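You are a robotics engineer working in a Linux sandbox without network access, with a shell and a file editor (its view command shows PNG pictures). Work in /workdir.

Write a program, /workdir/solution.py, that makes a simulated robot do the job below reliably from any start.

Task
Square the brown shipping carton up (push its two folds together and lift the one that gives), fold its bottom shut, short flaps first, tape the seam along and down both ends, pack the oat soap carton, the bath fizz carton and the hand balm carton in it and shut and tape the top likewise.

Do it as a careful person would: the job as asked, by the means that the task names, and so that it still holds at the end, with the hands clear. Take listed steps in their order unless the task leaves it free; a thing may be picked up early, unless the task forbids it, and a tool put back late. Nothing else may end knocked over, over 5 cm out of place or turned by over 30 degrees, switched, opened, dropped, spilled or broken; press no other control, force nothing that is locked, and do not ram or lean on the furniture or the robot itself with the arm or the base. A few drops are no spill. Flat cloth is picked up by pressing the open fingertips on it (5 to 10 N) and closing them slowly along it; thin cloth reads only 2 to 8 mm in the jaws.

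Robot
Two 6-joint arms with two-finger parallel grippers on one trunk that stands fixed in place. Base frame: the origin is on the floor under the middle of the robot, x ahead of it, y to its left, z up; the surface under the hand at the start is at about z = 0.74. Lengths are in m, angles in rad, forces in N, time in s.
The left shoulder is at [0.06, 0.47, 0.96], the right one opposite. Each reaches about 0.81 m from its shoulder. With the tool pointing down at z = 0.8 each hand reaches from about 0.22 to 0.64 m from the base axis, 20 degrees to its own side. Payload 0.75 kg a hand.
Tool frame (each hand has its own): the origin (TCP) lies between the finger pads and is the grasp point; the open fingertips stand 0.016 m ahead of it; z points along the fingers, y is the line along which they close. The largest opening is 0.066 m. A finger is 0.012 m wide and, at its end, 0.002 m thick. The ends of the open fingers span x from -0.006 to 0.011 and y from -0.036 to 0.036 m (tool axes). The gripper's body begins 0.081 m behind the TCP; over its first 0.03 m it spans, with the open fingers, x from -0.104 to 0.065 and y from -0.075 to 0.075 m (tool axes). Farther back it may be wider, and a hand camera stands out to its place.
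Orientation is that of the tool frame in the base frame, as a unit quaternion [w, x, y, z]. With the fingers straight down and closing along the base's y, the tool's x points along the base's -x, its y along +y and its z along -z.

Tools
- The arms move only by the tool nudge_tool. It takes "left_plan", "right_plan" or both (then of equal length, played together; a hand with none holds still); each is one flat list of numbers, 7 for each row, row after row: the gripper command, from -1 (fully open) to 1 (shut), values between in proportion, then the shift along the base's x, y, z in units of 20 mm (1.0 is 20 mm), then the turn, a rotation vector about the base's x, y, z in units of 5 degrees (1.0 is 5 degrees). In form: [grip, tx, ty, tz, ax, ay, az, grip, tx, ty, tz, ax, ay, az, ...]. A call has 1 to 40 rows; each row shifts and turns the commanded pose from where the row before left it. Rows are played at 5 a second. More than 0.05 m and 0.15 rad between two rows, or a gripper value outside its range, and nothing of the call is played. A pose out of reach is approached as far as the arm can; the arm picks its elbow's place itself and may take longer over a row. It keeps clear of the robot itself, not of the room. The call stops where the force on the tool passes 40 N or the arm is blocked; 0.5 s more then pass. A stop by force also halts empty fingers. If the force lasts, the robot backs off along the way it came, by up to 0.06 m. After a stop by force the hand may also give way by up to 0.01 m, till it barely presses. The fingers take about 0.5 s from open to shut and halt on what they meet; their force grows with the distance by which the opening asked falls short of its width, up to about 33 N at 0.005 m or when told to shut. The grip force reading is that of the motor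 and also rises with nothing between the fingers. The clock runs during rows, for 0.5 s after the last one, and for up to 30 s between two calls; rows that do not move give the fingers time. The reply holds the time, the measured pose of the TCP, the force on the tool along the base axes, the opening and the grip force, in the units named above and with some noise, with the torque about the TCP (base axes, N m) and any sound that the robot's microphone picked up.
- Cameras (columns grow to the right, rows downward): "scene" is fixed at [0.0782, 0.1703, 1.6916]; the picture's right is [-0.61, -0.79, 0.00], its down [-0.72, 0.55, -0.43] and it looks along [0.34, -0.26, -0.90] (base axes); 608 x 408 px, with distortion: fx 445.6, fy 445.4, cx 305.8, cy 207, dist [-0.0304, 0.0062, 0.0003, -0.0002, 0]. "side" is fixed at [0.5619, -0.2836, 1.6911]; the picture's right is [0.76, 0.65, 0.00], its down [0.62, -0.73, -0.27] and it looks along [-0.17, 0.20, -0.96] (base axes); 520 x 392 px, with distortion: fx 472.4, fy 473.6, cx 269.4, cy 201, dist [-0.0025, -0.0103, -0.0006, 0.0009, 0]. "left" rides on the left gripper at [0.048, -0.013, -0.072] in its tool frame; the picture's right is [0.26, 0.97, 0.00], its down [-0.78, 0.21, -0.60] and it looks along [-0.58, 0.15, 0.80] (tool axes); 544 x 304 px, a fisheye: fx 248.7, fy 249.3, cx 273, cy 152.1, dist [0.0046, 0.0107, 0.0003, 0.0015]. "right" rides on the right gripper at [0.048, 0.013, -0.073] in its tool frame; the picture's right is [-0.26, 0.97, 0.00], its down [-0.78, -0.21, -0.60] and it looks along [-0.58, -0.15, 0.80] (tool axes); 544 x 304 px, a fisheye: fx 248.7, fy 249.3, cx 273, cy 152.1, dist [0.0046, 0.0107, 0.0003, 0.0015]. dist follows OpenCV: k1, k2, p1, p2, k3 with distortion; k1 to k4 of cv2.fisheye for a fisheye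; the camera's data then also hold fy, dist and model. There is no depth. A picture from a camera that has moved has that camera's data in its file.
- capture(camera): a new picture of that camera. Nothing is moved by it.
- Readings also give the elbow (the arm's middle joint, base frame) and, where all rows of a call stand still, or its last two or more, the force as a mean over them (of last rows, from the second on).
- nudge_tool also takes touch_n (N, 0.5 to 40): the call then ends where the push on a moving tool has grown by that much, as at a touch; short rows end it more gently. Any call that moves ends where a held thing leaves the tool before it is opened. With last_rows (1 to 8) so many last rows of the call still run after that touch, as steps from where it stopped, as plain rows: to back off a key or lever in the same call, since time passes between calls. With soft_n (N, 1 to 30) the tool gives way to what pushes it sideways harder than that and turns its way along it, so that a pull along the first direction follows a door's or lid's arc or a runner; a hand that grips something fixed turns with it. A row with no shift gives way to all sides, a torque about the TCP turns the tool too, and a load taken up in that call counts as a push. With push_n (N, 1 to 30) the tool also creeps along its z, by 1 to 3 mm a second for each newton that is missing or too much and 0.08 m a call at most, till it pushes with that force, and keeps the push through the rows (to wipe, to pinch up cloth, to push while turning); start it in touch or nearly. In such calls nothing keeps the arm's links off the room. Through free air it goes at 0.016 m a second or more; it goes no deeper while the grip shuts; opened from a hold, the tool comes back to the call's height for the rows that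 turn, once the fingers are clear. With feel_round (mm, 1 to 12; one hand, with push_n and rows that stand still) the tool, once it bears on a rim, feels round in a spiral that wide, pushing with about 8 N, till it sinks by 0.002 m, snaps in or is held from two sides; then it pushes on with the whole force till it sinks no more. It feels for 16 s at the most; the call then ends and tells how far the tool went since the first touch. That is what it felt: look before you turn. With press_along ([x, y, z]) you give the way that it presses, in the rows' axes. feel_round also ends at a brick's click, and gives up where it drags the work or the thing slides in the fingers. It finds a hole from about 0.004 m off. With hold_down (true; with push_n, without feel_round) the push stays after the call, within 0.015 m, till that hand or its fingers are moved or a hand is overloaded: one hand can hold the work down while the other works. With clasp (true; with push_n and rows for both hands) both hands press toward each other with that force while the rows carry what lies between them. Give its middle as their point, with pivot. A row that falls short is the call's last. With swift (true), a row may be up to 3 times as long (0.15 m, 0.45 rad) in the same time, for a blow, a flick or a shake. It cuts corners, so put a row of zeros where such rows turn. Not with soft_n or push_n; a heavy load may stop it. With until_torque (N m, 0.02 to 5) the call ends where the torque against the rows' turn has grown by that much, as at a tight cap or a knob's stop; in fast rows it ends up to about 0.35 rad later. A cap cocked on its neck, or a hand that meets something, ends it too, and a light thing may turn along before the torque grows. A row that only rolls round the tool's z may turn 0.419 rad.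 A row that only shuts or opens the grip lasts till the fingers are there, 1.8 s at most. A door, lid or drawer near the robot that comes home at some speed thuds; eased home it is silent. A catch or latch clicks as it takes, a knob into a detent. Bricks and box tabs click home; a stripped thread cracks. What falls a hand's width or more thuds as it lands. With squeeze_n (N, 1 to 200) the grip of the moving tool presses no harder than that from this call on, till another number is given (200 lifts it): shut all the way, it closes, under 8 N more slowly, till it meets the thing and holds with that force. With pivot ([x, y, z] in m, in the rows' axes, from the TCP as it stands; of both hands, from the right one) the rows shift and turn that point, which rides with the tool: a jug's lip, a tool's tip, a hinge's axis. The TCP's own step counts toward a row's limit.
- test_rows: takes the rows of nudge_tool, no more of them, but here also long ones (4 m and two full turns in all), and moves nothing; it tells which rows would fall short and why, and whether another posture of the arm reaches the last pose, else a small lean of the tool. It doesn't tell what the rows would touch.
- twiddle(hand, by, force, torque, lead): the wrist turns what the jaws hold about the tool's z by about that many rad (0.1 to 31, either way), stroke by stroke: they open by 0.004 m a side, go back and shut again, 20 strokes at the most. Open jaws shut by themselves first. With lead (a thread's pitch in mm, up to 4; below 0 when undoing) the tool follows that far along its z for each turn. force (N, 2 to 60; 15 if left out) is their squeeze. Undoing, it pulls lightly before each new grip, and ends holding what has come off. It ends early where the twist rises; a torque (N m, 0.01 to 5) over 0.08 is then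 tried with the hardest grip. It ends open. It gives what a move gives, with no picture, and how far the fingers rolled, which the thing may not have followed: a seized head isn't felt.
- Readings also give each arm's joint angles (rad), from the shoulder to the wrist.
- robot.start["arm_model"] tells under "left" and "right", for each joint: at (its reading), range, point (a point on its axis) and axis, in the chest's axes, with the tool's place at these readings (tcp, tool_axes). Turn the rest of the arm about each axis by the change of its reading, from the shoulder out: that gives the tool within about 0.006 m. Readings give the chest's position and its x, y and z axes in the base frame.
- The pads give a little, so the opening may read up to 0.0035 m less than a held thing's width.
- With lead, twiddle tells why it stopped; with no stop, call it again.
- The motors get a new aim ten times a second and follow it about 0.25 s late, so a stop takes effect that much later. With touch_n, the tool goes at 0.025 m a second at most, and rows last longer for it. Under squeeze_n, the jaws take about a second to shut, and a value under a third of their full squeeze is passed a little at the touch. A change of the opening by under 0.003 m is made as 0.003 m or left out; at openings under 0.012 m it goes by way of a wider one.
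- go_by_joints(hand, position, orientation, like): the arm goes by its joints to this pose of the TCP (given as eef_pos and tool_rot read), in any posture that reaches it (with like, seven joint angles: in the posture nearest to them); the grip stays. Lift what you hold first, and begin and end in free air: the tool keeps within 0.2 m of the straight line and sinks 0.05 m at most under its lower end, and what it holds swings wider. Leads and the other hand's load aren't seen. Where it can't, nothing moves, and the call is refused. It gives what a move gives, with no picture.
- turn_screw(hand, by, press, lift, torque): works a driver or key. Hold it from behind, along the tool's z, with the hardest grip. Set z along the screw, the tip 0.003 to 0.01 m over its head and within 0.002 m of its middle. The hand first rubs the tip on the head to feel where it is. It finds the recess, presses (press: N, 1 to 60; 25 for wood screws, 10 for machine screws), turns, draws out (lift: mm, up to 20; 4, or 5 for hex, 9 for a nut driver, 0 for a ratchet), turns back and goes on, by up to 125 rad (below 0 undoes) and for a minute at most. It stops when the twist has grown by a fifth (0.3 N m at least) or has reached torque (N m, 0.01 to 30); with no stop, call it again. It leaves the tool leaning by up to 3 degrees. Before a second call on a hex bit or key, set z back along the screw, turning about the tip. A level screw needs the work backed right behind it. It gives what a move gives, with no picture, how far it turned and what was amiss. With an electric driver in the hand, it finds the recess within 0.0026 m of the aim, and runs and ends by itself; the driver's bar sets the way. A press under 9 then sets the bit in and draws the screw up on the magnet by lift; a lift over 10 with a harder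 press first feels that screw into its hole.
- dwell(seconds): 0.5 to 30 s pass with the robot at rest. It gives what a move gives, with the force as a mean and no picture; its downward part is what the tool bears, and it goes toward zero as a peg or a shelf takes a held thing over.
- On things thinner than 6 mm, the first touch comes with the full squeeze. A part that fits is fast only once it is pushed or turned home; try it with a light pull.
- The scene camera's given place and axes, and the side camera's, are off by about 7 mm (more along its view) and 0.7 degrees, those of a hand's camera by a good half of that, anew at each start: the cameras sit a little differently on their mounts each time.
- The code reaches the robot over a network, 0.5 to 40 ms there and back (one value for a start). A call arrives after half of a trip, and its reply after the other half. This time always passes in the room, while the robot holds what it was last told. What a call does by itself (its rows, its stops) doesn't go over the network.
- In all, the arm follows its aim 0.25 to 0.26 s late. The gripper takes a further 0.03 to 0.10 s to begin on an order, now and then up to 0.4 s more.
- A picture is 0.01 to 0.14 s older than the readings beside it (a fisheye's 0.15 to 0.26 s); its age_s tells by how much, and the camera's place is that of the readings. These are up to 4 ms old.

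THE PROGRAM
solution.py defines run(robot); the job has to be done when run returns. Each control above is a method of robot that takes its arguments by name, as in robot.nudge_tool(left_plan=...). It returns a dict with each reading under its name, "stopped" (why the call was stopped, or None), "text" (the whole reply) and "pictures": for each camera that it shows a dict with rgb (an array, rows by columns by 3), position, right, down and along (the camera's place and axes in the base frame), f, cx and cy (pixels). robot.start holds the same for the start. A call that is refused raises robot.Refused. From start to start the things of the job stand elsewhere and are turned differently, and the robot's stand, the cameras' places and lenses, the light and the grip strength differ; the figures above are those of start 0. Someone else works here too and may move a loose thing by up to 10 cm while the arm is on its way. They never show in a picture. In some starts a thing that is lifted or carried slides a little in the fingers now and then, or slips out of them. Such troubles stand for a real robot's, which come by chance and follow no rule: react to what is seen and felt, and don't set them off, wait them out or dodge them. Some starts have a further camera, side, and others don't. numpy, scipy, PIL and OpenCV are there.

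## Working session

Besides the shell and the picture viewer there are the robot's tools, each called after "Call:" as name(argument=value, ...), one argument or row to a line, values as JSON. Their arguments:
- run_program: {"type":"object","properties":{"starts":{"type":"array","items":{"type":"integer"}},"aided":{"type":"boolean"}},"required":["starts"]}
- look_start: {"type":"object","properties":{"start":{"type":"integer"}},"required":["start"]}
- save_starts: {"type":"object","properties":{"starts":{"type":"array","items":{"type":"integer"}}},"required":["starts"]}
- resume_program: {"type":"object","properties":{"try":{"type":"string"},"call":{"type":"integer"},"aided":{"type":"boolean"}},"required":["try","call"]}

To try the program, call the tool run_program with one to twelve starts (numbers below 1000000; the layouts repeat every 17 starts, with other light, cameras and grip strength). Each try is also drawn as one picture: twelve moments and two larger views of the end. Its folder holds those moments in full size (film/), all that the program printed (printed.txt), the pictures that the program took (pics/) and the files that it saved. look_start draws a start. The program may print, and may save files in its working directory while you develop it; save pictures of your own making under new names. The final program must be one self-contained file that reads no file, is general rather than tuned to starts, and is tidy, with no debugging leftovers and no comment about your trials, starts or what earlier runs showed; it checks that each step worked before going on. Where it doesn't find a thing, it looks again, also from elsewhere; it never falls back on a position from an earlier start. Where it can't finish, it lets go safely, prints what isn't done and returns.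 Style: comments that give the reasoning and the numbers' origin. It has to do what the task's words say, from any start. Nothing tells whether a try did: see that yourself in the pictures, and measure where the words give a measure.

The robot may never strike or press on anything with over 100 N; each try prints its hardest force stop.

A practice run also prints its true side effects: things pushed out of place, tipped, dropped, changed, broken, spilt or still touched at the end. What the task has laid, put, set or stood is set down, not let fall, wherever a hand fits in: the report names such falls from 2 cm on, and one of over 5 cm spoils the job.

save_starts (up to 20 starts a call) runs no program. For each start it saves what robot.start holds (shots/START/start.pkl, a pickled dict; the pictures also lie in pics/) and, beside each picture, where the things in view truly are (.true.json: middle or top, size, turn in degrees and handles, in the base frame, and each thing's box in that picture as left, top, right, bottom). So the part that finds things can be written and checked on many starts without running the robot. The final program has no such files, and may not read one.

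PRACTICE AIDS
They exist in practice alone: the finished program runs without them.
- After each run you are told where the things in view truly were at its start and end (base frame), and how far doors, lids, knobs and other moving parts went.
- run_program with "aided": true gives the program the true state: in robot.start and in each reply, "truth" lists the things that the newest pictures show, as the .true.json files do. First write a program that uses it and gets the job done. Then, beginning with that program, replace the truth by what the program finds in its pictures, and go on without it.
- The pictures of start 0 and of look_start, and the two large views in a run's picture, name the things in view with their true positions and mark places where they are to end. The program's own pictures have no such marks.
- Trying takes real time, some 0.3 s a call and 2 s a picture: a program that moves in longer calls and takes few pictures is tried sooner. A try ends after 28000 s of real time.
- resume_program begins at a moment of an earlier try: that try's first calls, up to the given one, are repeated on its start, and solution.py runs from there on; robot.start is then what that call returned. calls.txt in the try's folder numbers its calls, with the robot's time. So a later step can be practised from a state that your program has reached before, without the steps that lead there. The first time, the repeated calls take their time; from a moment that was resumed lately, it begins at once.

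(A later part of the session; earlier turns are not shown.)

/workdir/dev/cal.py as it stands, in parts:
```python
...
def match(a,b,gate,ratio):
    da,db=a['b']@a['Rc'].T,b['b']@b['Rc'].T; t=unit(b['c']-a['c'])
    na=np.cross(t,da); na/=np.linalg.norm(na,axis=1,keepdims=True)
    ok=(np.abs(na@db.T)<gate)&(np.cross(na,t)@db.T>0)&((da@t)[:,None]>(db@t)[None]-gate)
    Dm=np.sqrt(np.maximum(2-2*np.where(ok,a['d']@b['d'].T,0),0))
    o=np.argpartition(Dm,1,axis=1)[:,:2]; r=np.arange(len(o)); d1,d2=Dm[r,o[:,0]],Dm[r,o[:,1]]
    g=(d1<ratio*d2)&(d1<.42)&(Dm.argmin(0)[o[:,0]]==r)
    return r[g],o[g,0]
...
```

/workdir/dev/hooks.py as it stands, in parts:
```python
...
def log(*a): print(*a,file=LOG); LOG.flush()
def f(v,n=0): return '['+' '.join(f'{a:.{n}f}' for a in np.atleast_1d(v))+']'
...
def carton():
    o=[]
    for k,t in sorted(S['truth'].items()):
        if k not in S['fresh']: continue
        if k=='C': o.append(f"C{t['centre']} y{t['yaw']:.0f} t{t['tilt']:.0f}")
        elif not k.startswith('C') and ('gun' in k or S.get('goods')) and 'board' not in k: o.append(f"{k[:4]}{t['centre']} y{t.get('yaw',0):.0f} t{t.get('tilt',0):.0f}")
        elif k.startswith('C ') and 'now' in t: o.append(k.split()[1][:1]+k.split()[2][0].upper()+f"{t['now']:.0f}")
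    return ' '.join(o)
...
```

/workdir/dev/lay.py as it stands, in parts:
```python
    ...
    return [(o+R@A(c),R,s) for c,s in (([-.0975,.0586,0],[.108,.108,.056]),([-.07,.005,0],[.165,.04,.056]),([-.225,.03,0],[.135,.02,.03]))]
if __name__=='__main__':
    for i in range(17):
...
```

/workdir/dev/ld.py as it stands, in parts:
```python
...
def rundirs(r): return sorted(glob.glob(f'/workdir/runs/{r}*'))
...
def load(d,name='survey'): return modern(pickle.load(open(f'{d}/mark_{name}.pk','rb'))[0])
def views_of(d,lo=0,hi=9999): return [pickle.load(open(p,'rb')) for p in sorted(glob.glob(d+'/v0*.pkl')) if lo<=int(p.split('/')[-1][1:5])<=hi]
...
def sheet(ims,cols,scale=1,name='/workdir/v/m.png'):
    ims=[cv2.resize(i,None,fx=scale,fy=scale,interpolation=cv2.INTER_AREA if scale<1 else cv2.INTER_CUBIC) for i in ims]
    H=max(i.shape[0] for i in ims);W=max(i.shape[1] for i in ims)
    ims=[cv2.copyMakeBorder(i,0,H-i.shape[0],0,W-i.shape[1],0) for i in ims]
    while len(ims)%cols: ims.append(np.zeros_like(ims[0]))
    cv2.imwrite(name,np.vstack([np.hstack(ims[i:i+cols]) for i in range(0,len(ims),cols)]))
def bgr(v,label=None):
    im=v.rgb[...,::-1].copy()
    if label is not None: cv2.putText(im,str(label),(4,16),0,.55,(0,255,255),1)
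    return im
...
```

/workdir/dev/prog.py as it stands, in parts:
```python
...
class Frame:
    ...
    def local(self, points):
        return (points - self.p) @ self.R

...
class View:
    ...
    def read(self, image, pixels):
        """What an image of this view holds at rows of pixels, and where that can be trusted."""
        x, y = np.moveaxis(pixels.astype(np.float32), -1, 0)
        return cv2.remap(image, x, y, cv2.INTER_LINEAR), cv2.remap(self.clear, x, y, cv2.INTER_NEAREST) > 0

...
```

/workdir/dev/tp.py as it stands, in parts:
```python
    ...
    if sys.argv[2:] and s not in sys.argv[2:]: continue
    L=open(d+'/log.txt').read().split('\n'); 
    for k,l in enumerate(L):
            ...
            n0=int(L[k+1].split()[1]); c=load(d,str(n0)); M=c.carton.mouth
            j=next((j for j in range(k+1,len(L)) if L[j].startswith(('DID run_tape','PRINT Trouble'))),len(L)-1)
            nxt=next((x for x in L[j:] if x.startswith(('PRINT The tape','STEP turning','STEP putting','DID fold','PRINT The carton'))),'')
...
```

```bash
cd /workdir && cat > dev/tq.py <<'EOF'
"""tq.py run start mark: one taping stroke, in the mouth's frame (roller place estimated from tip, error, force)"""
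from ld import *
import re
def stroke(d,n0,both=False):
    L=open(d+'/log.txt').read().split('\n'); c=load(d,str(n0)); M=c.carton.mouth
    k=next(k for k,l in enumerate(L) if l.startswith(f'MARK {n0} '))
    for l in L[k+1:]:
        if l.startswith(('DID','PRINT Trouble')): print(l[:150]); break
        if l.startswith('PRINT'): print(l[:150]); continue
        if not re.match(r'#\d+ nu (lead|run_tape|bear)',l): continue
        o=l.split()[0]+' '+l.split()[2].split(':')[0][:4]
        for m in re.finditer(r'([lr])\[([^\]]*)\] e\[([^\]]*)\]\[([^\]]*)\] F\[([^\]]*)\] w(\d+)',l):
            t,e,r,F=(np.array(x.split(),float) for x in m.groups()[1:5])
            o+=f" {m[1]}{f(M.local(t)*1e3)} e{f(e@M.R)} r{f(r@M.R)} F{f(F@M.R)} w{m[6]}"
        print(o.replace('-0 ','0 ').replace('-0]','0]'),l[m.end():].strip()[:70])
if __name__=='__main__':
    for a in sys.argv[2:]:
        s,n=a.split('/'); print('==',a); stroke(rundirs(f'{sys.argv[1]}_start{s}')[0],int(n))
EOF
cd dev; python tq.py 067 7/257 3/393 4/270 9/293
```

```text
== 7/257
#266 run_ l[-33 7 6] e[7 8 5] r[0 0 0] F[5 -2 29] w66 r[178 21 130] e[-1 1 -1] r[0 0 0] F[2 2 -4] w22 
#267 run_ r[178 20 132] e[0 0 0] r[0 0 0] F[2 2 -4] w22 
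#268 lead r[145 18 136] e[0 -2 1] r[1 -1 1] F[8 2 -4] w22 heard: rip
#269 lead r[145 18 184] e[-1 -1 3] r[0 0 1] F[4 0 -6] w22 heard: rip
#270 lead r[145 20 181] e[0 1 0] r[1 -1 0] F[6 4 -4] w22 
#271 lead r[149 21 207] e[-12 3 4] r[0 1 0] F[-2 -2 -7] w22 
#272 lead r[151 22 202] e[-10 5 -1] r[1 1 0] F[1 1 -3] w22 
#273 lead r[122 21 199] e[-5 3 -5] r[0 0 0] F[2 3 -1] w22 
#274 lead r[126 19 199] e[0 0 -4] r[0 0 0] F[-2 -2 -5] w22 
#275 lead l[-35 8 6] e[5 8 5] r[0 0 0] F[5 -2 13] w66 
#276 lead r[130 20 197] e[2 4 0] r[1 1 -1] F[2 1 12] w22 heard: rip
#277 bear r[129 18 197] e[2 -3 0] r[-1 1 0] F[-2 -1 2] w22 
#278 lead r[77 19 197] e[-3 -2 0] r[-1 1 0] F[3 3 5] w22 heard: rip, rip
#279 lead l[-39 4 39] e[1 4 -3] r[1 1 0] F[1 0 -1] w66 
#280 lead l[-10 122 63] e[1 3 3] r[1 -1 0] F[-2 1 0] w66 
#281 lead r[12 17 196] e[-2 -4 0] r[-1 1 0] F[3 2 5] w22 heard: rip, rip
#282 lead r[-57 18 196] e[-3 -4 0] r[-1 1 0] F[1 2 5] w22 heard: rip, rip
#283 lead r[-54 17 196] e[-2 -4 0] r[-1 1 0] F[0 1 3] w22 
#284 lead r[-198 17 161] e[5 -2 1] r[0 0 1] F[0 0 3] w22 
#285 lead r[-215 18 146] e[5 -3 -1] r[0 0 0] F[1 -2 1] w22 
#286 lead l[0 44 8] e[-1 -3 6] r[-1 -1 0] F[0 0 19] w66 
#287 bear l[-1 45 8] e[-1 -2 6] r[0 0 0] F[-2 -1 11] w66 
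#288 lead r[-236 15 145] e[6 -4 -2] r[-1 -1 0] F[2 -1 1] w22 heard: rip
#289 lead r[-243 17 145] e[-1 -4 -2] r[-1 -1 0] F[3 -2 1] w22 
#290 lead r[-261 16 147] e[-3 -2 1] r[1 1 0] F[2 -3 -4] w22 
#291 lead r[-258 16 143] e[1 -2 -2] r[0 0 0] F[-2 2 -4] w22 
#292 lead l[-1 45 8] e[-2 -1 6] r[0 0 -1] F[-1 -1 28] w66 
#293 lead r[-254 17 127] e[2 -1 -1] r[1 1 0] F[1 -1 -3] w22 
#294 lead r[-241 18 124] e[2 0 -3] r[1 1 0] F[-7 3 -4] w23 heard: rip
#295 bear r[-240 19 127] e[3 -1 0] r[1 1 -1] F[-2 -2 -4] w23 
#296 lead r[-241 17 92] e[2 -3 -1] r[1 1 -1] F[-4 1 -3] w23 
#297 lead r[-231 18 96] e[3 -2 -4] r[0 0 -1] F[-5 2 -4] w23 
#298 lead r[-224 18 101] e[4 -2 -4] r[0 0 -1] F[-5 3 -4] w23 heard: snap
#299 lead r[-207 18 235] e[3 -2 0] r[0 0 0] F[1 -1 -5] w23 
#300 lead l[-3 46 52] e[-3 -2 0] r[1 1 0] F[0 0 -1] w66 
DID run_tape
== 3/393
#398 run_ l[-37 5 7] e[3 4 5] r[0 0 1] F[3 -1 30] w66 r[175 16 127] e[0 0 -3] r[0 0 0] F[3 2 -3] w22 
#399 run_ r[175 15 130] e[-1 -1 0] r[0 0 0] F[2 3 -5] w22 
#400 lead r[145 12 134] e[2 -2 0] r[0 0 1] F[7 2 -4] w22 
#401 bear r[145 12 134] e[2 -2 0] r[0 0 1] F[3 -1 -7] w22 
#402 lead r[144 14 183] e[1 1 4] r[0 0 1] F[6 0 -6] w22 
#403 lead r[145 14 179] e[1 2 0] r[1 1 0] F[6 2 -5] w22 
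#404 lead r[150 16 206] e[-10 4 4] r[0 1 -1] F[-2 -2 -6] w22 
#405 lead r[151 16 200] e[-9 5 -1] r[0 1 -1] F[1 1 -2] w22 
#406 lead r[122 17 199] e[-4 6 -2] r[1 1 0] F[3 3 -1] w22 
#407 lead r[125 15 200] e[-1 3 -2] r[1 1 0] F[-1 -2 -6] w22 
#408 lead l[-37 4 8] e[3 3 6] r[0 0 0] F[-1 2 15] w66 
#409 lead r[131 16 198] e[6 6 2] r[2 1 -1] F[2 2 14] w22 
#410 bear r[128 15 198] e[1 0 2] r[-1 1 -1] F[0 0 2] w22 
#411 lead r[76 14 198] e[-2 0 2] r[0 1 0] F[2 3 5] w22 
#412 lead l[-40 0 38] e[1 1 -4] r[1 1 0] F[1 -1 -3] w66 
#413 lead l[-8 121 62] e[2 1 2] r[0 0 0] F[-4 1 0] w66 
#414 lead r[10 16 198] e[-3 3 3] r[0 1 -1] F[1 2 4] w22 
#415 lead r[12 15 197] e[-4 1 3] r[0 1 -1] F[0 0 1] w22 
#416 lead r[14 15 197] e[-3 1 2] r[0 2 -1] F[-1 0 2] w22 
#417 lead r[-50 14 198] e[3 1 3] r[0 1 0] F[1 3 5] w22 
#418 lead r[-54 14 198] e[0 1 3] r[0 1 0] F[1 3 5] w22 
#419 lead r[-195 13 162] e[8 -1 4] r[0 0 1] F[0 -2 4] w22 
#420 lead r[-212 14 147] e[8 -2 2] r[-1 -1 1] F[1 -1 2] w22 
#421 lead l[0 44 9] e[0 -4 7] r[0 0 0] F[4 0 18] w66 
#422 bear l[-2 46 9] e[-2 -1 8] r[0 0 0] F[0 0 11] w66 
#423 lead r[-233 13 145] e[9 -2 0] r[-1 -1 0] F[2 -2 2] w22 
#424 lead r[-248 10 138] e[-15 -6 -14] r[0 4 -1] F[1 -2 -4] w22 
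#425 lead r[-239 8 130] e[-9 -6 -25] r[1 4 -1] F[-6 3 -5] w22 
#426 lead r[-247 12 145] e[9 0 0] r[0 1 0] F[2 -2 -5] w22 
#427 lead r[-255 12 145] e[1 0 1] r[1 1 0] F[3 -2 -5] w22 
#428 lead l[-2 45 9] e[-2 -2 7] r[0 0 0] F[2 -1 29] w66 
#429 lead r[-250 14 124] e[6 -1 -1] r[1 1 0] F[0 0 -3] w22 
#430 lead r[-239 13 121] e[4 -1 -4] r[1 1 0] F[-8 2 -4] w23 heard: rip
#431 bear r[-239 15 127] e[4 1 2] r[1 1 -1] F[-1 -2 -5] w23 
#432 lead r[-239 13 91] e[4 -2 -1] r[1 1 -1] F[-3 -1 -3] w23 heard: rip
#433 lead r[-236 13 94] e[1 -1 -2] r[1 -1 0] F[-8 2 -5] w23 
#434 lead r[-228 13 101] e[0 0 -2] r[0 0 0] F[-7 3 -3] w23 
#435 lead r[-212 16 107] e[10 0 0] r[1 -1 -1] F[-5 2 -4] w23 heard: snap
#436 lead r[-206 14 232] e[4 1 0] r[0 0 0] F[0 0 -6] w22 
#437 lead l[0 48 51] e[1 1 -1] r[1 1 0] F[-1 1 -2] w66 
DID run_tape
== 4/270
#278 run_ l[-36 5 4] e[4 4 2] r[0 0 1] F[4 -2 30] w66 r[177 21 128] e[-1 -1 -3] r[-1 1 0] F[3 3 -4] w22 
#279 run_ r[176 21 131] e[1 1 0] r[1 -1 0] F[2 4 -4] w22 
#280 lead r[145 19 137] e[1 1 2] r[1 -1 1] F[8 3 -4] w22 heard: rip
#281 lead r[144 20 185] e[1 3 4] r[1 -1 1] F[6 0 -5] w23 heard: rip
#282 lead r[144 20 181] e[1 3 1] r[1 -1 0] F[7 4 -2] w23 
#283 lead r[148 21 209] e[-11 6 6] r[2 1 0] F[-2 -4 -6] w22 
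#284 lead r[149 22 200] e[-10 6 -3] r[1 1 0] F[0 1 -3] w22 
#285 lead r[119 22 200] e[-6 6 -3] r[1 0 0] F[1 3 0] w22 
#286 lead r[126 20 199] e[1 3 -4] r[1 1 0] F[-2 -2 -6] w22 
#287 lead l[-36 6 5] e[3 6 3] r[0 0 0] F[-2 2 11] w66 
#288 lead r[130 21 198] e[6 8 1] r[2 0 -1] F[2 2 14] w22 heard: rip
#289 bear r[128 17 198] e[3 -1 1] r[1 1 -1] F[0 -2 2] w22 heard: rip
#290 lead r[77 19 198] e[-1 2 2] r[1 1 0] F[2 1 7] w22 heard: rip
#291 bear r[76 19 198] e[-2 1 2] r[1 1 0] F[2 1 3] w22 
#292 lead l[-38 1 37] e[2 0 -4] r[1 1 0] F[0 0 -2] w66 heard: rip
#293 lead l[-10 122 62] e[0 2 2] r[0 0 0] F[-5 2 0] w66 
#294 lead r[11 19 199] e[-1 1 2] r[1 1 0] F[2 2 6] w22 heard: rip, rip
#295 bear r[11 19 199] e[-1 2 2] r[1 1 0] F[1 1 4] w22 
#296 lead r[-59 19 200] e[-4 1 3] r[1 1 0] F[1 1 5] w22 heard: rip, rip
#297 lead r[-57 19 199] e[-4 0 3] r[0 1 -1] F[-1 2 3] w22 
#298 lead r[-54 19 199] e[-1 0 3] r[0 1 -1] F[-1 -1 -1] w22 
#299 lead r[-193 18 164] e[12 1 5] r[0 0 1] F[1 -1 4] w22 heard: rip
#300 lead r[-211 18 148] e[11 0 3] r[0 0 1] F[0 0 3] w22 
#301 bear r[-210 19 148] e[11 -1 3] r[0 0 1] F[3 -2 1] w22 
#302 lead l[0 44 6] e[-1 -3 4] r[0 0 -1] F[-3 1 17] w66 
#303 bear l[0 46 7] e[0 -2 5] r[0 0 0] F[-3 1 11] w66 
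#304 lead r[-232 19 149] e[10 -2 3] r[0 0 0] F[3 -2 2] w22 
#305 lead r[-246 15 142] e[-11 -5 -11] r[1 3 -1] F[1 -1 -5] w22 
#306 lead r[-240 13 136] e[-8 -6 -19] r[1 4 -1] F[-5 2 -4] w22 
#307 lead r[-248 17 148] e[9 0 3] r[2 1 0] F[3 -2 -4] w22 
#308 lead r[-258 17 150] e[-1 1 5] r[2 1 0] F[3 -2 -5] w22 
#309 lead l[-2 44 6] e[-2 -3 4] r[0 0 0] F[-2 0 30] w66 
#310 lead r[-252 18 129] e[5 -2 4] r[1 1 0] F[1 -1 -3] w22 
#311 lead r[-251 19 125] e[5 -2 -1] r[1 1 0] F[-1 1 -3] w22 
#312 lead r[-241 17 120] e[4 -2 -5] r[1 1 0] F[-7 3 -4] w23 heard: snap, rip
#313 bear r[-241 19 122] e[3 -1 -3] r[1 1 -1] F[-2 -2 -5] w23 
#314 lead r[-241 17 91] e[3 -3 -1] r[1 1 -1] F[-4 1 -3] w23 
#315 lead r[-231 19 93] e[4 -2 -5] r[0 0 -1] F[-5 2 -5] w23 
#316 lead r[-223 20 99] e[4 -1 -5] r[0 0 -1] F[-6 2 -4] w23 heard: snap
#317 lead r[-207 19 232] e[5 0 -1] r[1 -1 0] F[0 0 -6] w23 
#318 lead l[-1 45 47] e[-2 -3 -4] r[1 1 0] F[0 0 -1] w66 
DID run_tape
== 9/293
#300 run_ l[-35 8 8] e[5 8 7] r[1 1 0] F[0 2 25] w66 r[179 20 130] e[1 1 -1] r[0 0 0] F[3 4 -4] w22 
#301 run_ r[177 19 131] e[0 -1 -1] r[0 0 0] F[2 4 -3] w22 
#302 lead r[145 18 136] e[-1 -2 1] r[0 0 1] F[6 3 -3] w22 heard: rip
#303 lead r[142 18 181] e[-4 0 1] r[0 0 1] F[6 0 -6] w22 heard: rip
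#304 lead r[148 20 211] e[-15 5 8] r[1 2 0] F[-1 -2 -5] w22 
#305 lead r[150 21 201] e[-11 5 -1] r[2 1 0] F[0 2 -3] w22 
#306 lead r[122 21 199] e[-6 3 -4] r[1 1 0] F[1 3 0] w22 
#307 lead r[128 17 200] e[0 0 -3] r[1 1 0] F[-2 -2 -4] w22 
#308 lead l[-35 7 9] e[5 7 7] r[0 0 0] F[1 1 14] w65 
#309 lead r[132 19 198] e[3 4 1] r[1 1 -1] F[1 2 14] w22 heard: rip
#310 bear r[131 18 197] e[2 -1 1] r[-1 1 0] F[-1 -2 4] w22 
#311 lead r[77 18 196] e[-3 -2 0] r[-1 1 0] F[3 3 5] w22 heard: rip, rip
#312 lead r[78 18 196] e[-3 -2 0] r[0 1 0] F[-1 -2 1] w22 
#313 lead r[82 20 196] e[-2 0 0] r[0 2 0] F[-1 -2 2] w22 
#314 bear r[82 20 196] e[-3 1 0] r[0 2 -1] F[0 -2 4] w22 
#315 lead l[-39 2 40] e[0 1 -2] r[1 1 0] F[1 -1 -2] w66 
#316 lead l[-9 123 61] e[1 4 1] r[1 -1 0] F[-3 1 0] w66 
#317 lead r[20 18 196] e[3 -1 0] r[0 1 0] F[2 2 5] w22 heard: rip, rip
#318 lead r[15 18 196] e[0 -1 -1] r[0 1 0] F[1 2 5] w22 heard: rip
#319 lead r[-53 18 195] e[-1 -3 -1] r[-1 1 0] F[1 4 4] w22 heard: rip, rip
#320 bear r[-53 18 195] e[-1 -3 -1] r[-1 1 0] F[1 3 4] w22 
#321 lead r[-196 18 162] e[4 -1 -1] r[-1 1 0] F[1 -1 2] w22 
#322 lead r[-213 16 145] e[5 -3 -2] r[0 0 1] F[1 -2 2] w22 
#323 bear r[-213 17 145] e[6 -1 -3] r[0 0 1] F[1 -1 3] w22 
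#324 lead l[0 45 10] e[0 -2 9] r[-1 -1 0] F[3 -1 19] w66 
#325 bear l[-1 47 10] e[-1 -1 9] r[0 0 0] F[-4 1 9] w66 
#326 lead r[-235 17 143] e[6 -2 -5] r[-1 1 0] F[2 -2 2] w22 
#327 lead r[-241 16 143] e[0 -4 -5] r[0 0 0] F[2 -1 2] w22 
#328 lead r[-260 15 145] e[-4 -1 -2] r[1 1 0] F[2 -1 -4] w22 
#329 lead r[-256 17 143] e[0 0 -4] r[1 1 0] F[-2 1 -4] w22 
#330 lead l[0 46 10] e[0 -1 8] r[0 0 0] F[-2 0 28] w66 
#331 lead r[-254 16 125] e[0 -2 -4] r[0 1 0] F[-2 0 -3] w22 
#332 lead r[-253 16 128] e[0 -1 -2] r[0 1 0] F[0 -1 -6] w22 
#333 lead r[-238 17 125] e[4 -2 -3] r[0 1 -1] F[-7 2 -4] w23 heard: snap, rip
#334 bear r[-237 17 128] e[4 -2 -1] r[0 1 -1] F[-2 0 -6] w23 
#335 lead r[-239 18 95] e[4 -2 0] r[1 1 -1] F[-3 1 -2] w23 heard: rip
#336 lead r[-228 18 98] e[5 -2 -2] r[1 1 -1] F[-5 2 -4] w23 heard: snap
#337 lead r[-205 18 235] e[4 -1 0] r[0 0 0] F[0 0 -5] w23 
#338 lead l[-1 45 52] e[-1 -2 0] r[1 1 0] F[2 1 -1] w66 
DID run_tape
```

```bash
cd /workdir/dev; python tq.py 067 3/1298 4/414 5/282 | cut -c1-130; cat /tmp/sites.txt
```

```text
== 3/1298
#1303 run_ l[-38 5 5] e[2 5 4] r[0 0 1] F[-2 1 33] w66 r[176 12 142] e[-2 -1 -4] r[0 0 0] F[1 2 -4] w22 
#1304 run_ r[176 11 144] e[0 -2 -2] r[0 0 0] F[2 1 -5] w22 
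#1305 run_ r[175 14 146] e[-1 2 0] r[0 0 0] F[1 2 -5] w22 
#1306 lead r[145 13 154] e[2 2 3] r[1 -1 1] F[8 4 -4] w22 heard: rip
#1307 lead r[125 22 202] e[-30 14 8] r[1 3 0] F[-1 1 -6] w22 heard: rip
#1308 lead r[125 22 198] e[-30 13 3] r[1 3 0] F[2 1 -3] w22 
#1309 lead r[126 22 196] e[-30 16 3] r[2 2 -1] F[0 1 0] w22 
#1310 lead r[148 16 218] e[-12 10 0] r[2 1 0] F[-2 -2 -6] w22 
#1311 lead r[122 16 210] e[-6 7 -8] r[1 1 0] F[2 4 -4] w22 
#1312 lead r[128 14 214] e[2 6 -5] r[1 1 0] F[-2 -1 -4] w22 
#1313 lead l[-39 4 6] e[2 5 4] r[0 0 1] F[-1 1 12] w66 
#1314 lead r[128 13 198] e[3 -1 -14] r[0 0 0] F[1 1 3] w22 
PRINT While taping: the right hand does not bear on what it should
#1315 lead r[154 16 220] e[-5 9 1] r[2 1 0] F[-2 -2 -5] w22 
#1316 lead r[111 16 210] e[-1 7 -8] r[1 1 0] F[3 3 -4] w22 
#1317 lead l[-38 5 6] e[2 5 4] r[0 0 1] F[-2 2 12] w66 
#1318 lead r[111 14 198] e[1 -1 -14] r[0 0 1] F[0 0 2] w22 heard: rip
PRINT While taping: the right hand does not bear on what it should
#1319 lead r[154 16 220] e[-6 8 1] r[2 1 0] F[-3 -3 -6] w22 
#1320 lead r[96 16 210] e[1 6 -9] r[1 1 0] F[1 3 -4] w22 
#1321 lead l[-38 5 6] e[2 5 4] r[0 0 1] F[-1 3 14] w66 
#1322 lead r[96 13 198] e[2 -1 -14] r[0 0 1] F[1 -1 3] w22 heard: rip
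PRINT While taping: the right hand does not bear on what it should
#1323 lead r[76 14 198] e[-3 1 -14] r[-1 1 0] F[1 3 0] w22 heard: rip
PRINT While taping: the right hand does not bear on what it should
#1324 lead l[-39 3 37] e[1 3 -5] r[0 0 0] F[1 -1 -3] w66 
#1325 lead l[-10 123 62] e[1 3 2] r[0 0 0] F[-3 1 0] w66 
#1326 lead r[9 13 198] e[-4 -1 -14] r[-1 1 0] F[1 3 1] w22 heard: rip, rip
#1327 lead r[13 12 198] e[0 -1 -14] r[-1 1 0] F[-1 1 0] w22 
PRINT While taping: the right hand does not bear on what it should
#1328 lead r[-54 12 198] e[1 -2 -14] r[-1 1 0] F[0 1 -1] w22 heard: rip, rip
PRINT While taping: the right hand does not bear on what it should
#1329 lead r[-203 12 166] e[7 2 -8] r[0 0 0] F[1 -2 3] w22 
#1330 lead r[-225 12 146] e[8 2 -8] r[0 0 1] F[1 -1 3] w22 
#1331 bear r[-226 13 145] e[8 3 -9] r[0 0 1] F[1 -1 4] w22 
#1332 bear r[-226 13 144] e[8 3 -10] r[0 0 1] F[-1 -1 4] w22 
#1333 lead l[1 46 7] e[1 -2 6] r[-1 -1 0] F[0 0 18] w66 
#1334 bear l[-3 46 7] e[-3 -1 6] r[0 0 0] F[-1 1 13] w66 
#1335 lead r[-245 13 143] e[10 2 -11] r[0 0 0] F[2 -2 2] w22 heard: rip
#1336 lead r[-262 9 134] e[-15 -3 -28] r[1 3 -1] F[1 -2 -3] w22 
#1337 lead r[-248 9 126] e[-2 -5 -36] r[1 3 -1] F[-4 2 -4] w22 
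#1338 lead r[-260 12 144] e[10 3 -9] r[1 1 0] F[2 -2 -4] w22 
#1339 lead r[-272 12 145] e[-1 4 -8] r[1 1 0] F[2 -1 -5] w22 
#1340 lead l[-2 46 7] e[-2 0 6] r[0 0 0] F[-1 1 28] w66 
#1341 lead r[-265 13 123] e[4 3 -11] r[1 1 0] F[0 0 -3] w22 
#1342 lead r[-265 13 129] e[6 2 -4] r[0 0 0] F[0 0 -5] w22 
#1343 lead r[-265 13 132] e[7 1 0] r[0 0 0] F[-1 1 -7] w22 
#1344 lead r[-252 12 132] e[7 0 1] r[1 -1 0] F[-7 2 -4] w22 heard: rip
#1345 bear r[-251 13 131] e[8 1 0] r[1 -1 0] F[-7 2 -4] w22 
#1346 lead r[-248 12 103] e[9 0 2] r[1 1 -1] F[-4 -1 -3] w22 heard: rip
#1347 lead r[-239 12 106] e[9 1 -1] r[0 0 -1] F[-5 2 -6] w22 
#1348 lead r[-232 13 111] e[8 1 -2] r[1 -1 -1] F[-5 2 -5] w22 
#1349 lead r[-223 12 118] e[7 1 -3] r[1 1 0] F[-4 3 -6] w22 heard: snap
#1350 lead r[-210 14 248] e[9 3 2] r[1 -1 0] F[-1 1 -7] w22 
#1351 lead l[-2 46 48] e[-2 0 -3] r[1 1 0] F[0 0 -1] w66 
DID run_tape
== 4/414
#420 run_ l[-53 -8 2] e[-13 -8 0] r[1 0 -2] F[-13 6 25] w66 r[178 12 141] e[2 -1 -3] r[0 0 0] F[4 2 -4] w22 
#421 run_ r[176 12 143] e[-1 0 -1] r[0 0 0] F[3 1 -4] w22 
#422 lead r[144 11 149] e[0 0 1] r[0 0 1] F[7 2 -3] w22 heard: rip
#423 bear r[143 11 150] e[-1 0 1] r[0 0 1] F[5 1 -5] w22 
#424 bear r[143 11 150] e[-2 -1 1] r[0 0 1] F[5 -1 -5] w22 
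#425 lead r[124 21 200] e[-33 15 9] r[2 3 0] F[-1 0 -5] w22 heard: rip
#426 lead r[126 21 194] e[-30 16 3] r[2 3 0] F[3 2 0] w22 
#427 lead r[148 14 218] e[-13 6 2] r[2 1 0] F[-3 -1 -6] w22 
#428 lead r[119 14 209] e[-8 4 -7] r[0 1 0] F[2 2 -3] w22 
#429 lead r[130 11 215] e[4 2 -2] r[1 0 0] F[-2 -2 -6] w22 
#430 lead r[124 14 209] e[-4 3 -6] r[0 1 0] F[3 3 -3] w22 
#431 lead l[-49 -7 4] e[-9 -6 2] r[1 0 -1] F[-5 3 13] w66 
#432 lead r[124 12 196] e[-2 -2 -14] r[0 1 1] F[0 -1 3] w22 heard: rip
PRINT While taping: the right hand does not bear on what it should
#433 lead r[152 14 217] e[-8 7 2] r[1 2 0] F[-1 -2 -4] w22 
#434 lead r[108 14 209] e[-3 4 -7] r[0 1 0] F[3 3 -3] w22 
#435 lead r[113 12 214] e[2 5 -2] r[1 0 0] F[0 -1 -5] w22 
#436 lead l[-49 -6 4] e[-8 -6 2] r[1 0 -1] F[-5 3 13] w66 
#437 lead r[117 12 203] e[5 2 -7] r[0 1 0] F[1 0 7] w22 
#438 bear r[117 13 203] e[7 3 -7] r[1 0 0] F[1 0 10] w22 
#439 lead r[78 13 204] e[-1 3 -6] r[1 0 0] F[2 1 6] w22 heard: rip
#440 lead l[-43 -1 35] e[-3 -1 -7] r[1 0 0] F[0 -1 -2] w66 heard: rip
#441 lead l[-9 122 61] e[1 2 1] r[0 0 0] F[-4 0 -1] w66 
#442 lead r[10 11 205] e[-2 2 -5] r[1 0 0] F[3 1 7] w22 heard: rip, rip
#443 bear r[7 10 205] e[-7 -3 -5] r[0 1 0] F[-2 -1 -2] w22 
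#444 lead r[-58 10 205] e[-3 -1 -4] r[0 1 0] F[1 2 4] w22 
#445 lead r[-55 10 205] e[-2 -1 -4] r[0 1 0] F[-1 0 0] w22 
#446 lead r[-202 11 169] e[9 3 -2] r[-1 0 2] F[-1 0 6] w22 
#447 lead r[-224 11 148] e[10 1 -4] r[0 -1 1] F[2 -2 3] w22 
#448 bear r[-223 11 148] e[10 1 -4] r[-1 0 1] F[0 -1 3] w22 
#449 lead l[0 45 6] e[-1 -3 5] r[0 0 0] F[-2 2 17] w66 
#450 bear l[0 45 7] e[0 -1 5] r[0 0 0] F[-3 1 12] w66 
#451 lead r[-249 8 143] e[-7 -3 -20] r[1 4 -1] F[1 -2 -3] w22 heard: snap
#452 lead r[-245 8 136] e[-3 -3 -27] r[1 4 -1] F[-3 2 -5] w22 
#453 lead r[-257 10 148] e[10 3 -6] r[2 1 0] F[2 -1 -4] w22 
#454 lead r[-267 9 149] e[1 3 -4] r[2 1 0] F[2 -2 -4] w22 
#455 lead l[-1 45 6] e[-1 -3 4] r[0 0 0] F[4 -2 28] w66 
#456 lead r[-261 13 131] e[6 2 -3] r[1 0 0] F[-1 0 -3] w22 
#457 lead r[-261 13 132] e[5 3 -2] r[1 0 0] F[0 -1 -5] w22 
#458 lead r[-249 12 129] e[7 0 -3] r[0 0 0] F[-6 2 -4] w22 
#459 bear r[-249 12 130] e[7 0 -3] r[0 0 0] F[-4 0 -4] w22 
#460 lead r[-247 10 99] e[6 -1 -2] r[1 0 -1] F[-5 1 -3] w22 
#461 lead r[-237 13 104] e[7 2 -4] r[1 0 -1] F[-5 2 -4] w22 
#462 lead r[-228 12 109] e[8 1 -5] r[1 0 -1] F[-5 2 -4] w22 
#463 lead r[-221 12 115] e[7 0 -5] r[1 0 -1] F[-5 3 -5] w22 
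#464 lead r[-213 12 121] e[6 0 -5] r[1 0 -1] F[-5 2 -6] w22 
#465 lead r[-205 12 127] e[4 0 -5] r[1 0 -1] F[-6 2 -5] w22 
#466 lead r[-196 11 132] e[4 0 -4] r[1 0 -1] F[-5 1 -4] w22 
#467 lead r[-188 10 138] e[4 -1 -2] r[1 0 -1] F[-6 3 -3] w22 
#468 lead r[-179 10 143] e[3 1 -1] r[1 0 0] F[-5 1 0] w22 
#469 lead r[-234 12 118] e[11 -1 -2] r[0 0 -1] F[0 -2 -5] w22 
#470 lead r[-227 13 121] e[11 1 -4] r[0 0 -1] F[-4 2 -4] w22 
#471 lead r[-219 13 128] e[11 2 -3] r[0 0 -1] F[-4 3 -3] w22 
#472 lead r[-211 13 134] e[9 1 -3] r[0 0 -1] F[-4 2 -4] w22 
#473 lead r[-203 12 139] e[8 1 -4] r[0 0 -1] F[-5 1 -4] w22 
#474 lead r[-195 12 144] e[8 1 -4] r[0 0 -1] F[-5 2 -4] w22 
#475 lead r[-184 12 149] e[6 1 -4] r[1 0 -1] F[-4 1 -5] w22 
#476 lead r[-176 12 152] e[5 2 -4] r[1 0 -1] F[-5 2 -3] w22 
#477 lead r[-210 10 249] e[7 3 3] r[1 0 0] F[2 -1 -5] w22 
#478 lead l[0 46 50] e[0 -1 -2] r[1 0 0] F[-2 0 -1] w66 
PRINT Trouble while closing its bottom: the tape was not heard to be cut
== 5/282
#288 run_ l[-35 6 7] e[6 6 5] r[0 0 1] F[6 -4 30] w66 r[179 24 129] e[1 1 -2] r[0 0 0] F[4 3 -4] w22 
#289 run_ r[177 24 132] e[-1 0 1] r[0 0 0] F[4 4 -4] w22 
#290 lead r[143 23 135] e[-3 -1 0] r[0 0 1] F[7 2 -3] w22 
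#291 bear r[141 22 135] e[-4 -3 1] r[0 0 1] F[7 2 -4] w22 
#292 bear r[141 23 135] e[-5 -2 0] r[0 0 1] F[7 4 -4] w22 
#293 bear r[139 23 135] e[-7 -1 0] r[0 0 0] F[7 2 -4] w22 
#294 lead r[138 23 181] e[-8 -1 1] r[0 0 0] F[5 0 -7] w22 heard: rip, rip
#295 lead r[143 24 209] e[-19 4 7] r[0 1 0] F[-2 -3 -6] w22 
#296 lead r[145 25 204] e[-16 6 2] r[1 1 0] F[1 1 -2] w22 
#297 lead r[117 24 200] e[-10 3 -3] r[1 1 0] F[1 3 -1] w22 heard: rip
#298 lead r[126 23 200] e[0 1 -3] r[0 0 0] F[-1 -3 -6] w22 
#299 lead l[-36 8 7] e[4 8 5] r[0 0 1] F[1 1 10] w66 
#300 lead r[131 23 198] e[5 3 1] r[1 0 -1] F[2 0 11] w22 
#301 bear r[130 23 197] e[3 -1 1] r[0 0 0] F[-1 -1 3] w22 
#302 lead r[76 24 197] e[-4 0 1] r[-1 1 0] F[2 2 5] w22 heard: rip, rip
#303 lead r[78 24 196] e[-4 0 1] r[0 1 0] F[-1 -3 2] w22 
#304 lead r[81 24 196] e[-2 1 0] r[0 2 -1] F[-1 -2 2] w22 
#305 lead l[-39 3 38] e[1 3 -3] r[1 1 0] F[1 -1 -1] w66 
#306 lead l[-9 124 63] e[1 4 3] r[0 0 0] F[-6 1 -1] w66 
#307 lead r[20 23 196] e[5 0 0] r[0 1 0] F[2 1 4] w22 heard: rip, rip
#308 lead r[15 24 196] e[-1 -1 0] r[-1 1 0] F[1 3 4] w22 heard: rip
#309 lead r[-56 22 193] e[-4 -4 -3] r[-1 1 0] F[0 1 2] w22 heard: rip
#310 lead r[-53 22 193] e[-1 -3 -2] r[-1 1 0] F[0 2 1] w22 
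#311 bear r[-52 22 193] e[-1 -2 -3] r[0 1 0] F[-1 1 4] w22 
#312 bear r[-53 22 191] e[-2 -2 -4] r[0 2 -1] F[-1 2 4] w22 
#313 bear r[-53 22 191] e[-3 -1 -4] r[0 2 -1] F[-2 2 4] w22 
#314 lead r[-194 19 147] e[-1 -6 -19] r[0 2 -1] F[1 -3 -2] w22 
#315 lead r[-212 19 134] e[-1 -6 -19] r[1 3 -1] F[0 -2 -2] w22 
PRINT While taping: the right hand does not bear on what it should
#316 lead l[-4 55 -26] e[-4 7 -28] r[2 2 0] F[-1 2 0] w66 heard: snap
PRINT While taping: the left hand does not bear on what it should
#317 lead r[-235 18 132] e[-3 -6 -23] r[1 4 -1] F[3 -3 -5] w22 
#318 lead r[-235 18 131] e[-2 -6 -23] r[0 4 -1] F[-4 2 -1] w22 
#319 lead r[-245 21 139] e[11 0 -7] r[1 1 0] F[3 -2 -4] w22 
#320 lead r[-258 21 141] e[-1 0 -4] r[1 1 0] F[3 -2 -5] w22 
#321 lead l[-12 56 -54] e[-12 9 -56] r[4 4 -1] F[1 -1 1] w66 
#322 lead r[-255 23 124] e[3 1 0] r[1 -1 1] F[-1 0 0] w22 
#323 lead r[-228 27 119] e[20 -1 -1] r[-1 -2 -1] F[-2 2 -3] w22 
PRINT While taping: the right hand does not bear on what it should
#324 lead r[-227 27 91] e[24 -1 7] r[-1 -3 0] F[-1 2 1] w22 
#325 lead r[-227 26 84] e[22 -2 -3] r[-1 -2 -1] F[-2 1 1] w22 
#326 lead r[-221 24 87] e[19 -2 -7] r[-1 -3 0] F[-3 3 -2] w22 
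#327 lead r[-213 25 92] e[19 -2 -8] r[-1 -2 -1] F[-3 3 -2] w22 
#328 lead r[-205 25 96] e[18 -2 -11] r[-1 -2 -1] F[-3 2 -4] w22 
#329 lead r[-196 25 102] e[19 -2 -11] r[0 -1 -1] F[-3 3 -4] w22 
#330 lead r[-188 24 106] e[19 -3 -11] r[0 -1 -1] F[-2 3 -4] w22 
#331 lead r[-179 23 112] e[19 -2 -10] r[0 -1 -1] F[-2 1 -2] w22 
#332 lead r[-170 25 116] e[21 -1 -9] r[-1 -3 -1] F[-3 1 -2] w22 
#333 lead r[-162 24 120] e[19 -2 -10] r[-1 -2 0] F[-3 3 -3] w22 
#334 lead r[-219 23 98] e[16 -5 -10] r[0 -1 -2] F[3 -2 -5] w22 
#335 lead r[-213 25 102] e[17 -2 -12] r[0 -1 -1] F[-3 2 -4] w22 
#336 lead r[-205 24 109] e[17 -3 -12] r[0 -1 -2] F[-3 1 -6] w22 
#337 lead r[-198 24 113] e[16 -2 -12] r[0 -1 -1] F[-3 1 -2] w22 
#338 lead r[-189 24 118] e[17 -3 -12] r[0 -1 -1] F[-3 3 -4] w22 
#339 lead r[-180 24 123] e[17 -2 -12] r[0 -1 -1] F[-2 3 -4] w22 
#340 lead r[-171 24 127] e[18 -2 -11] r[0 -1 -1] F[-2 1 -4] w22 
#341 lead r[-162 24 132] e[18 -1 -10] r[0 -1 -1] F[-3 2 -3] w22 
#342 lead r[-206 22 221] e[3 -1 -13] r[0 0 0] F[-1 1 -5] w22 
#343 lead l[-2 46 43] e[-1 -1 -9] r[1 1 0] F[0 0 -2] w66 
PRINT Trouble while closing its bottom: the tape was not heard to be cut
0: sq>(361 -92 -85) 1.00   roll(361 -92 -85) 1.00   close>(343 -129 -32) 1.00   turn>(342 -139 -87) 1.00   pack>(343 -149 -86) 1.00   close>(370 -154 -37) 1.00   9s
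1: sq(404 -140 -52) -0.32 C-platf:-0.3 C-leafl:0.6 [best 0.37] dr(404 -140 -52) 0.87   sq>(413 -143 -59) 1.00   roll>(414 -144 -63) 1.00   close>(364 -145 -36) 1.00   turn>(366 -145 -82) 1.00   pack>(366 -167 -81) 1.00   close>(374 -157 -36) 1.00   8s
2: sq(314 -236 -69) -2.14 C-platf:-2.1 r1.1-tape :0.5 l0.1-platf:0.6 [best -0.32] dr(314 -236 -69) 1.00   sq>(366 -223 -76) 0.70   roll>(380 -217 -71) 1.00   close>(344 -167 -35) 1.00   turn>(406 -254 -75) 0.63   pack>(300 -298 -98) 0.86   close>(376 -169 -31) 0.86   30s
3: sq>(402 -147 -111) 0.90   roll>(397 -159 -107) 1.00   close>(359 -153 -36) 1.00   turn>(360 -153 -83) 1.00   pack(360 -153 -83) 1.00   close>(370 -148 -38) 1.00   6s
4: sq>(459 -195 -84) 0.92   roll>(417 -165 -83) 1.00  
```

```bash
cd /workdir/dev; grep "#344 ca\|#253 \|#282 " ../runs/067_start5/log.txt | cut -c1-200; python tq.py 067 16/377 14/843 | cut -c1-190 | head -60; python - <<'EOF'
from ld import *
ims=[]
for s,n in ((5,344),(16,None),(12,None)):
    d=rundirs(f'067_start{s}')[0]
    fs_=sorted(glob.glob(d+'/s0*.png')); print(s,[x[-8:-4] for x in fs_])
EOF
```

```text
#253 ca init:43 t348   C[0.309, -0.226, 0.867] y-33 t90 bB90 bT0 bW92 fB90 fT1 lB93 lT0 lW88 rB91 rT-0 rW88 bath[0.475, 0.106, 0.768] y107 t0 hand[0.4, 0.078, 0.765] y107 t0 oat [0.558, 0.116, 0.764] 
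#282 ca init:43 t389   C[0.309, -0.226, 0.867] y-33 t90 bB90 bT0 bW92 fB90 fT1 lB93 lT0 lW88 rB91 rW88 bath[0.475, 0.106, 0.768] y107 t0 hand[0.4, 0.078, 0.765] y107 t0 oat [0.558, 0.116, 0.764] y107 
#344 ca peek:47 t501   C[0.279, -0.27, 0.866] y-43 t90 bB90 bT-0 bW92 fB90 lB90 lT-1 lW88 rB90 rT0 rW88 bath[0.475, 0.106, 0.768] y107 t0 hand[0.4, 0.078, 0.765] y107 t0 oat [0.558, 0.116, 0.764] y107
== 16/377
PRINT Trouble while closing its bottom: stopped in row 3 (right hand): the arm was blocked; the commanded pose is now the measured one
== 14/843
#849 run_ l[-38 3 4] e[1 3 3] r[0 0 0] F[2 -1 27] w66 r[178 17 126] e[-2 1 -3] r[0 0 0] F[3 3 -5] w22 
#850 run_ r[177 16 128] e[-2 -1 -1] r[0 0 0] F[1 2 -6] w22 
#851 run_ r[178 16 129] e[0 0 0] r[0 0 0] F[2 1 -6] w22 
#852 lead r[143 16 135] e[-2 0 1] r[0 0 1] F[6 4 -4] w22 heard: rip
#853 bear r[139 17 135] e[-6 -1 2] r[-1 -1 1] F[7 3 -4] w23 
#854 bear r[136 17 135] e[-9 0 2] r[0 0 1] F[6 2 -4] w23 
#855 bear r[134 17 136] e[-11 0 2] r[0 0 1] F[6 2 -4] w23 
#856 lead r[132 19 186] e[-15 4 6] r[1 -1 1] F[5 2 -5] w23 heard: rip
#857 lead r[132 19 180] e[-14 4 1] r[1 -1 0] F[5 2 -3] w23 
#858 lead r[142 19 204] e[-20 6 3] r[1 1 -1] F[-2 -1 -5] w22 
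#859 lead r[141 18 202] e[-20 6 0] r[1 1 0] F[-1 -1 -4] w22 
#860 lead r[112 18 198] e[-16 4 -3] r[1 1 0] F[3 3 -2] w22 
#861 lead r[129 17 198] e[3 2 -3] r[0 0 0] F[-1 -2 -5] w22 
#862 lead r[126 18 198] e[-2 3 -3] r[0 0 0] F[1 1 -1] w22 
#863 lead l[-39 3 4] e[1 3 3] r[0 0 0] F[4 -2 11] w66 heard: rip
#864 lead r[127 20 198] e[1 8 1] r[1 0 -1] F[3 3 13] w22 
#865 bear r[124 16 196] e[-4 0 1] r[0 0 0] F[-1 1 0] w22 
#866 lead r[74 16 196] e[-5 0 1] r[-1 1 0] F[2 1 4] w22 heard: rip, rip
#867 lead r[76 16 196] e[-5 0 1] r[0 1 0] F[0 -1 1] w22 
#868 lead r[80 18 194] e[-3 1 1] r[0 1 0] F[-1 -1 2] w22 
#869 bear r[80 18 194] e[-3 1 1] r[0 2 -1] F[-1 -2 4] w22 
#870 lead l[-40 3 35] e[0 4 -6] r[0 1 0] F[0 0 -2] w66 
#871 lead l[-9 125 62] e[0 4 1] r[0 0 0] F[-4 0 1] w66 
#872 lead r[18 16 196] e[4 0 0] r[-1 1 0] F[2 2 4] w22 heard: rip, rip
#873 lead r[15 16 196] e[1 -1 0] r[0 0 0] F[0 3 4] w22 
#874 lead r[-53 14 196] e[0 -2 0] r[0 0 0] F[0 3 5] w22 heard: rip, rip
#875 lead r[-196 16 159] e[6 -1 0] r[0 0 0] F[1 -1 3] w22 
#876 lead r[-212 16 145] e[6 -1 -2] r[0 0 0] F[3 -2 2] w22 
#877 bear r[-213 16 143] e[5 0 -3] r[0 0 0] F[-1 1 4] w22 
#878 bear r[-213 16 143] e[6 1 -3] r[0 0 0] F[-1 0 4] w22 
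#879 lead l[0 44 6] e[0 -3 5] r[-1 -1 0] F[2 -1 18] w66 
#880 bear l[-2 46 6] e[-2 -1 5] r[1 -1 -1] F[-4 0 10] w66 
#881 lead r[-235 14 140] e[6 -3 -6] r[0 0 0] F[2 -2 1] w22 heard: rip
#882 lead r[-240 15 140] e[0 -3 -6] r[0 0 0] F[2 -1 2] w22 
#883 lead r[-258 15 143] e[-3 2 -1] r[1 1 0] F[1 -1 -3] w22 
#884 lead l[-1 46 6] e[-1 -2 5] r[1 -1 -1] F[3 -1 29] w66 
#885 lead r[-255 14 122] e[-1 -1 -5] r[1 1 0] F[-1 0 -2] w22 
#886 lead r[-255 14 123] e[-1 0 -3] r[1 1 0] F[0 0 -6] w22 
#887 lead r[-238 15 120] e[5 -2 -4] r[1 -1 -1] F[-6 3 -5] w24 heard: rip
#888 bear r[-237 15 121] e[6 -3 -3] r[1 -1 -1] F[-6 3 -6] w24 
#889 lead r[-237 15 93] e[7 -1 2] r[1 -1 -1] F[-4 -1 -2] w24 heard: snap
#890 lead r[-227 15 94] e[6 -3 -3] r[1 -1 -1] F[-6 3 -4] w24 
#891 lead r[-221 15 101] e[6 -1 -1] r[1 -1 -1] F[-6 3 -5] w24 
#892 lead r[-215 16 108] e[4 0 -1] r[1 -1 0] F[-5 2 -3] w24 
#893 lead r[-208 15 114] e[3 -1 0] r[1 -1 0] F[-7 4 -3] w24 
#894 lead r[-200 15 120] e[2 0 1] r[1 -1 0] F[-8 2 -2] w24 
#895 lead r[-193 14 125] e[1 1 1] r[1 -1 0] F[-6 1 -2] w24 
#896 lead r[-185 15 130] e[-1 1 2] r[1 -1 0] F[-6 1 0] w24 
#897 lead r[-176 15 134] e[-2 2 3] r[1 0 0] F[-8 2 0] w24 
#898 lead r[-224 16 109] e[6 -1 -3] r[1 1 -1] F[-1 -2 -5] w24 
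#899 lead r[-220 15 111] e[6 -1 -4] r[0 0 -1] F[-6 1 -5] w24 
#900 lead r[-212 15 116] e[5 -2 -5] r[1 -1 -1] F[-7 4 -7] w24 
#901 lead r[-205 15 121] e[5 -2 -5] r[0 0 -1] F[-7 4 -6] w24 
#902 lead r[-196 16 126] e[5 -2 -5] r[0 0 -1] F[-6 3 -6] w24 
#903 lead r[-188 15 131] e[4 -2 -5] r[0 0 -1] F[-5 3 -5] w24 
#904 lead r[-181 14 136] e[3 -3 -3] r[0 0 -1] F[-7 2 -5] w24 
#905 lead r[-173 15 140] e[2 -2 -3] r[0 0 -1] F[-6 3 -4] w24 
5 ['0069', '0138', '0167', '0344', '0385', '0578', '0585', '0757', '0771', '0835', '0849', '0878', '0930', '0948', '0961', '0996']
16 ['0069', '0119', '0217', '0232', '0269', '0386', '0395', '0400', '0405']
12 ['0069', '0135', '0169', '0362', '0370', '0451', '0493', '0537', '0541', '0565', '0600', '0604', '0628', '0668', '0672', '0785', '0824', '0865', '0904', '0943']
```

```bash
cd /workdir/dev; cat /tmp/sites.txt | cut -c1-250; python - <<'EOF'
from ld import *
ims=[]
for s,n in ((3,491),(4,364),(9,392),(4,541),(5,404),(9,476)):
    d=rundirs(f'067_start{s}')[0]
    V=views_of(d,0,n)[-6:][:2]
    ims+=[bgr(v,f'{s} #{v.n}')[:270,50:-50] for v in V]
sheet(ims,4,.9)
EOF
```

```text
0: sq>(361 -92 -85) 1.00   roll(361 -92 -85) 1.00   close>(343 -129 -32) 1.00   turn>(342 -139 -87) 1.00   pack>(343 -149 -86) 1.00   close>(370 -154 -37) 1.00   9s
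1: sq(404 -140 -52) -0.32 C-platf:-0.3 C-leafl:0.6 [best 0.37] dr(404 -140 -52) 0.87   sq>(413 -143 -59) 1.00   roll>(414 -144 -63) 1.00   close>(364 -145 -36) 1.00   turn>(366 -145 -82) 1.00   pack>(366 -167 -81) 1.00   close>(374 -157 -36) 1.00   8
2: sq(314 -236 -69) -2.14 C-platf:-2.1 r1.1-tape :0.5 l0.1-platf:0.6 [best -0.32] dr(314 -236 -69) 1.00   sq>(366 -223 -76) 0.70   roll>(380 -217 -71) 1.00   close>(344 -167 -35) 1.00   turn>(406 -254 -75) 0.63   pack>(300 -298 -98) 0.86   close>(376
3: sq>(402 -147 -111) 0.90   roll>(397 -159 -107) 1.00   close>(359 -153 -36) 1.00   turn>(360 -153 -83) 1.00   pack(360 -153 -83) 1.00   close>(370 -148 -38) 1.00   6s
4: sq>(459 -195 -84) 0.92   roll>(417 -165 -83) 1.00   close>(364 -150 -35) 1.00   turn>(412 -202 -71) 1.00   pack>(411 -210 -67) 1.00   close>(377 -161 -34) 1.00   11s
5: sq>(397 -222 -85) 1.00   roll(397 -222 -85) 1.00   close>(344 -167 -36) 1.00   turn>(354 -203 -84) 1.00   pack>(329 -267 -90) 1.00   close>(373 -155 -36) 1.00   9s
6: sq(359 -246 -78) 0.75   roll(359 -246 -78) 1.00   close>(339 -169 -36) 1.00   turn>(388 -270 -76) 1.00   pack>(324 -283 -91) 1.00   close>(376 -159 -34) 1.00   10s
7: sq>(383 -196 -102) 1.00   roll(383 -196 -102) 1.00   close>(344 -167 -36) 1.00   turn>(334 -212 -88) 1.00   pack>(337 -223 -89) 1.00   close>(373 -155 -36) 1.00   8s
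8: sq(402 -78 -75) 0.92   roll>(398 -76 -89) 1.00   close>(354 -135 -34) 1.00   turn>(355 -133 -84) 1.00   pack(355 -133 -84) 0.85   close>(371 -135 -37) 1.00   6s
9: sq>(405 -157 -95) 1.00   roll>(408 -159 -103) 1.00   close>(364 -150 -35) 1.00   turn>(461 -182 -88) 0.92   pack>(403 -252 -84) 1.00   close>(372 -158 -36) 1.00   11s
10: sq>(430 -151 -95) 1.00   roll(430 -151 -95) 1.00   close>(361 -149 -36) 1.00   turn>(364 -147 -82) 1.00   pack(364 -147 -82) 1.00   close>(370 -147 -38) 1.00   6s
11: sq(441 -160 -120) -1.29 l0.2q2:-1.3 C-leafl:0.2 C-board:0.5 [best -0.36] dr>(392 -159 -120) 0.52   sq>(387 -208 -104) 0.57   roll>(361 -228 -103) 1.00   close>(339 -169 -36) 1.00   turn>(331 -272 -91) 1.00   pack>(328 -284 -91) 1.00   close>(376 
12: sq>(365 -232 -101) 0.66   roll(365 -232 -101) 1.00   close>(343 -169 -34) 1.00   turn>(353 -228 -84) 1.00   pack>(354 -243 -84) 1.00   close>(373 -155 -36) 1.00   8s
13: sq>(421 -152 -105) 1.00   roll>(419 -163 -103) 1.00   close>(364 -150 -35) 1.00   turn>(355 -221 -90) 1.00   pack>(356 -230 -90) 1.00   close>(372 -158 -36) 1.00   12s
14: sq>(401 -158 -113) 0.55   roll>(339 -183 -88) 1.00   close>(339 -171 -34) 1.00   turn>(330 -256 -89) 1.00   pack>(333 -275 -90) 1.00   close>(375 -158 -35) 1.00   14s
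15: sq(341 -115 -116) -2.25 C-platf:-2.2 r1.1-platf:-1.4 C-leafl:0.4 [best -0.57] dr>(346 -131 -116) 0.61   sq>(348 -132 -95) 1.00   roll(348 -132 -95) 0.56   close>(339 -138 -33) 1.00   turn>(362 -186 -82) 1.00   pack(362 -186 -82) 0.62   close>(356
16: sq>(354 -202 -96) 1.00   roll(354 -202 -96) 0.86   close>(341 -167 -36) 1.00   turn>(347 -225 -85) 1.00   pack>(348 -235 -86) 1.00   close>(369 -150 -38) 1.00   7s
```

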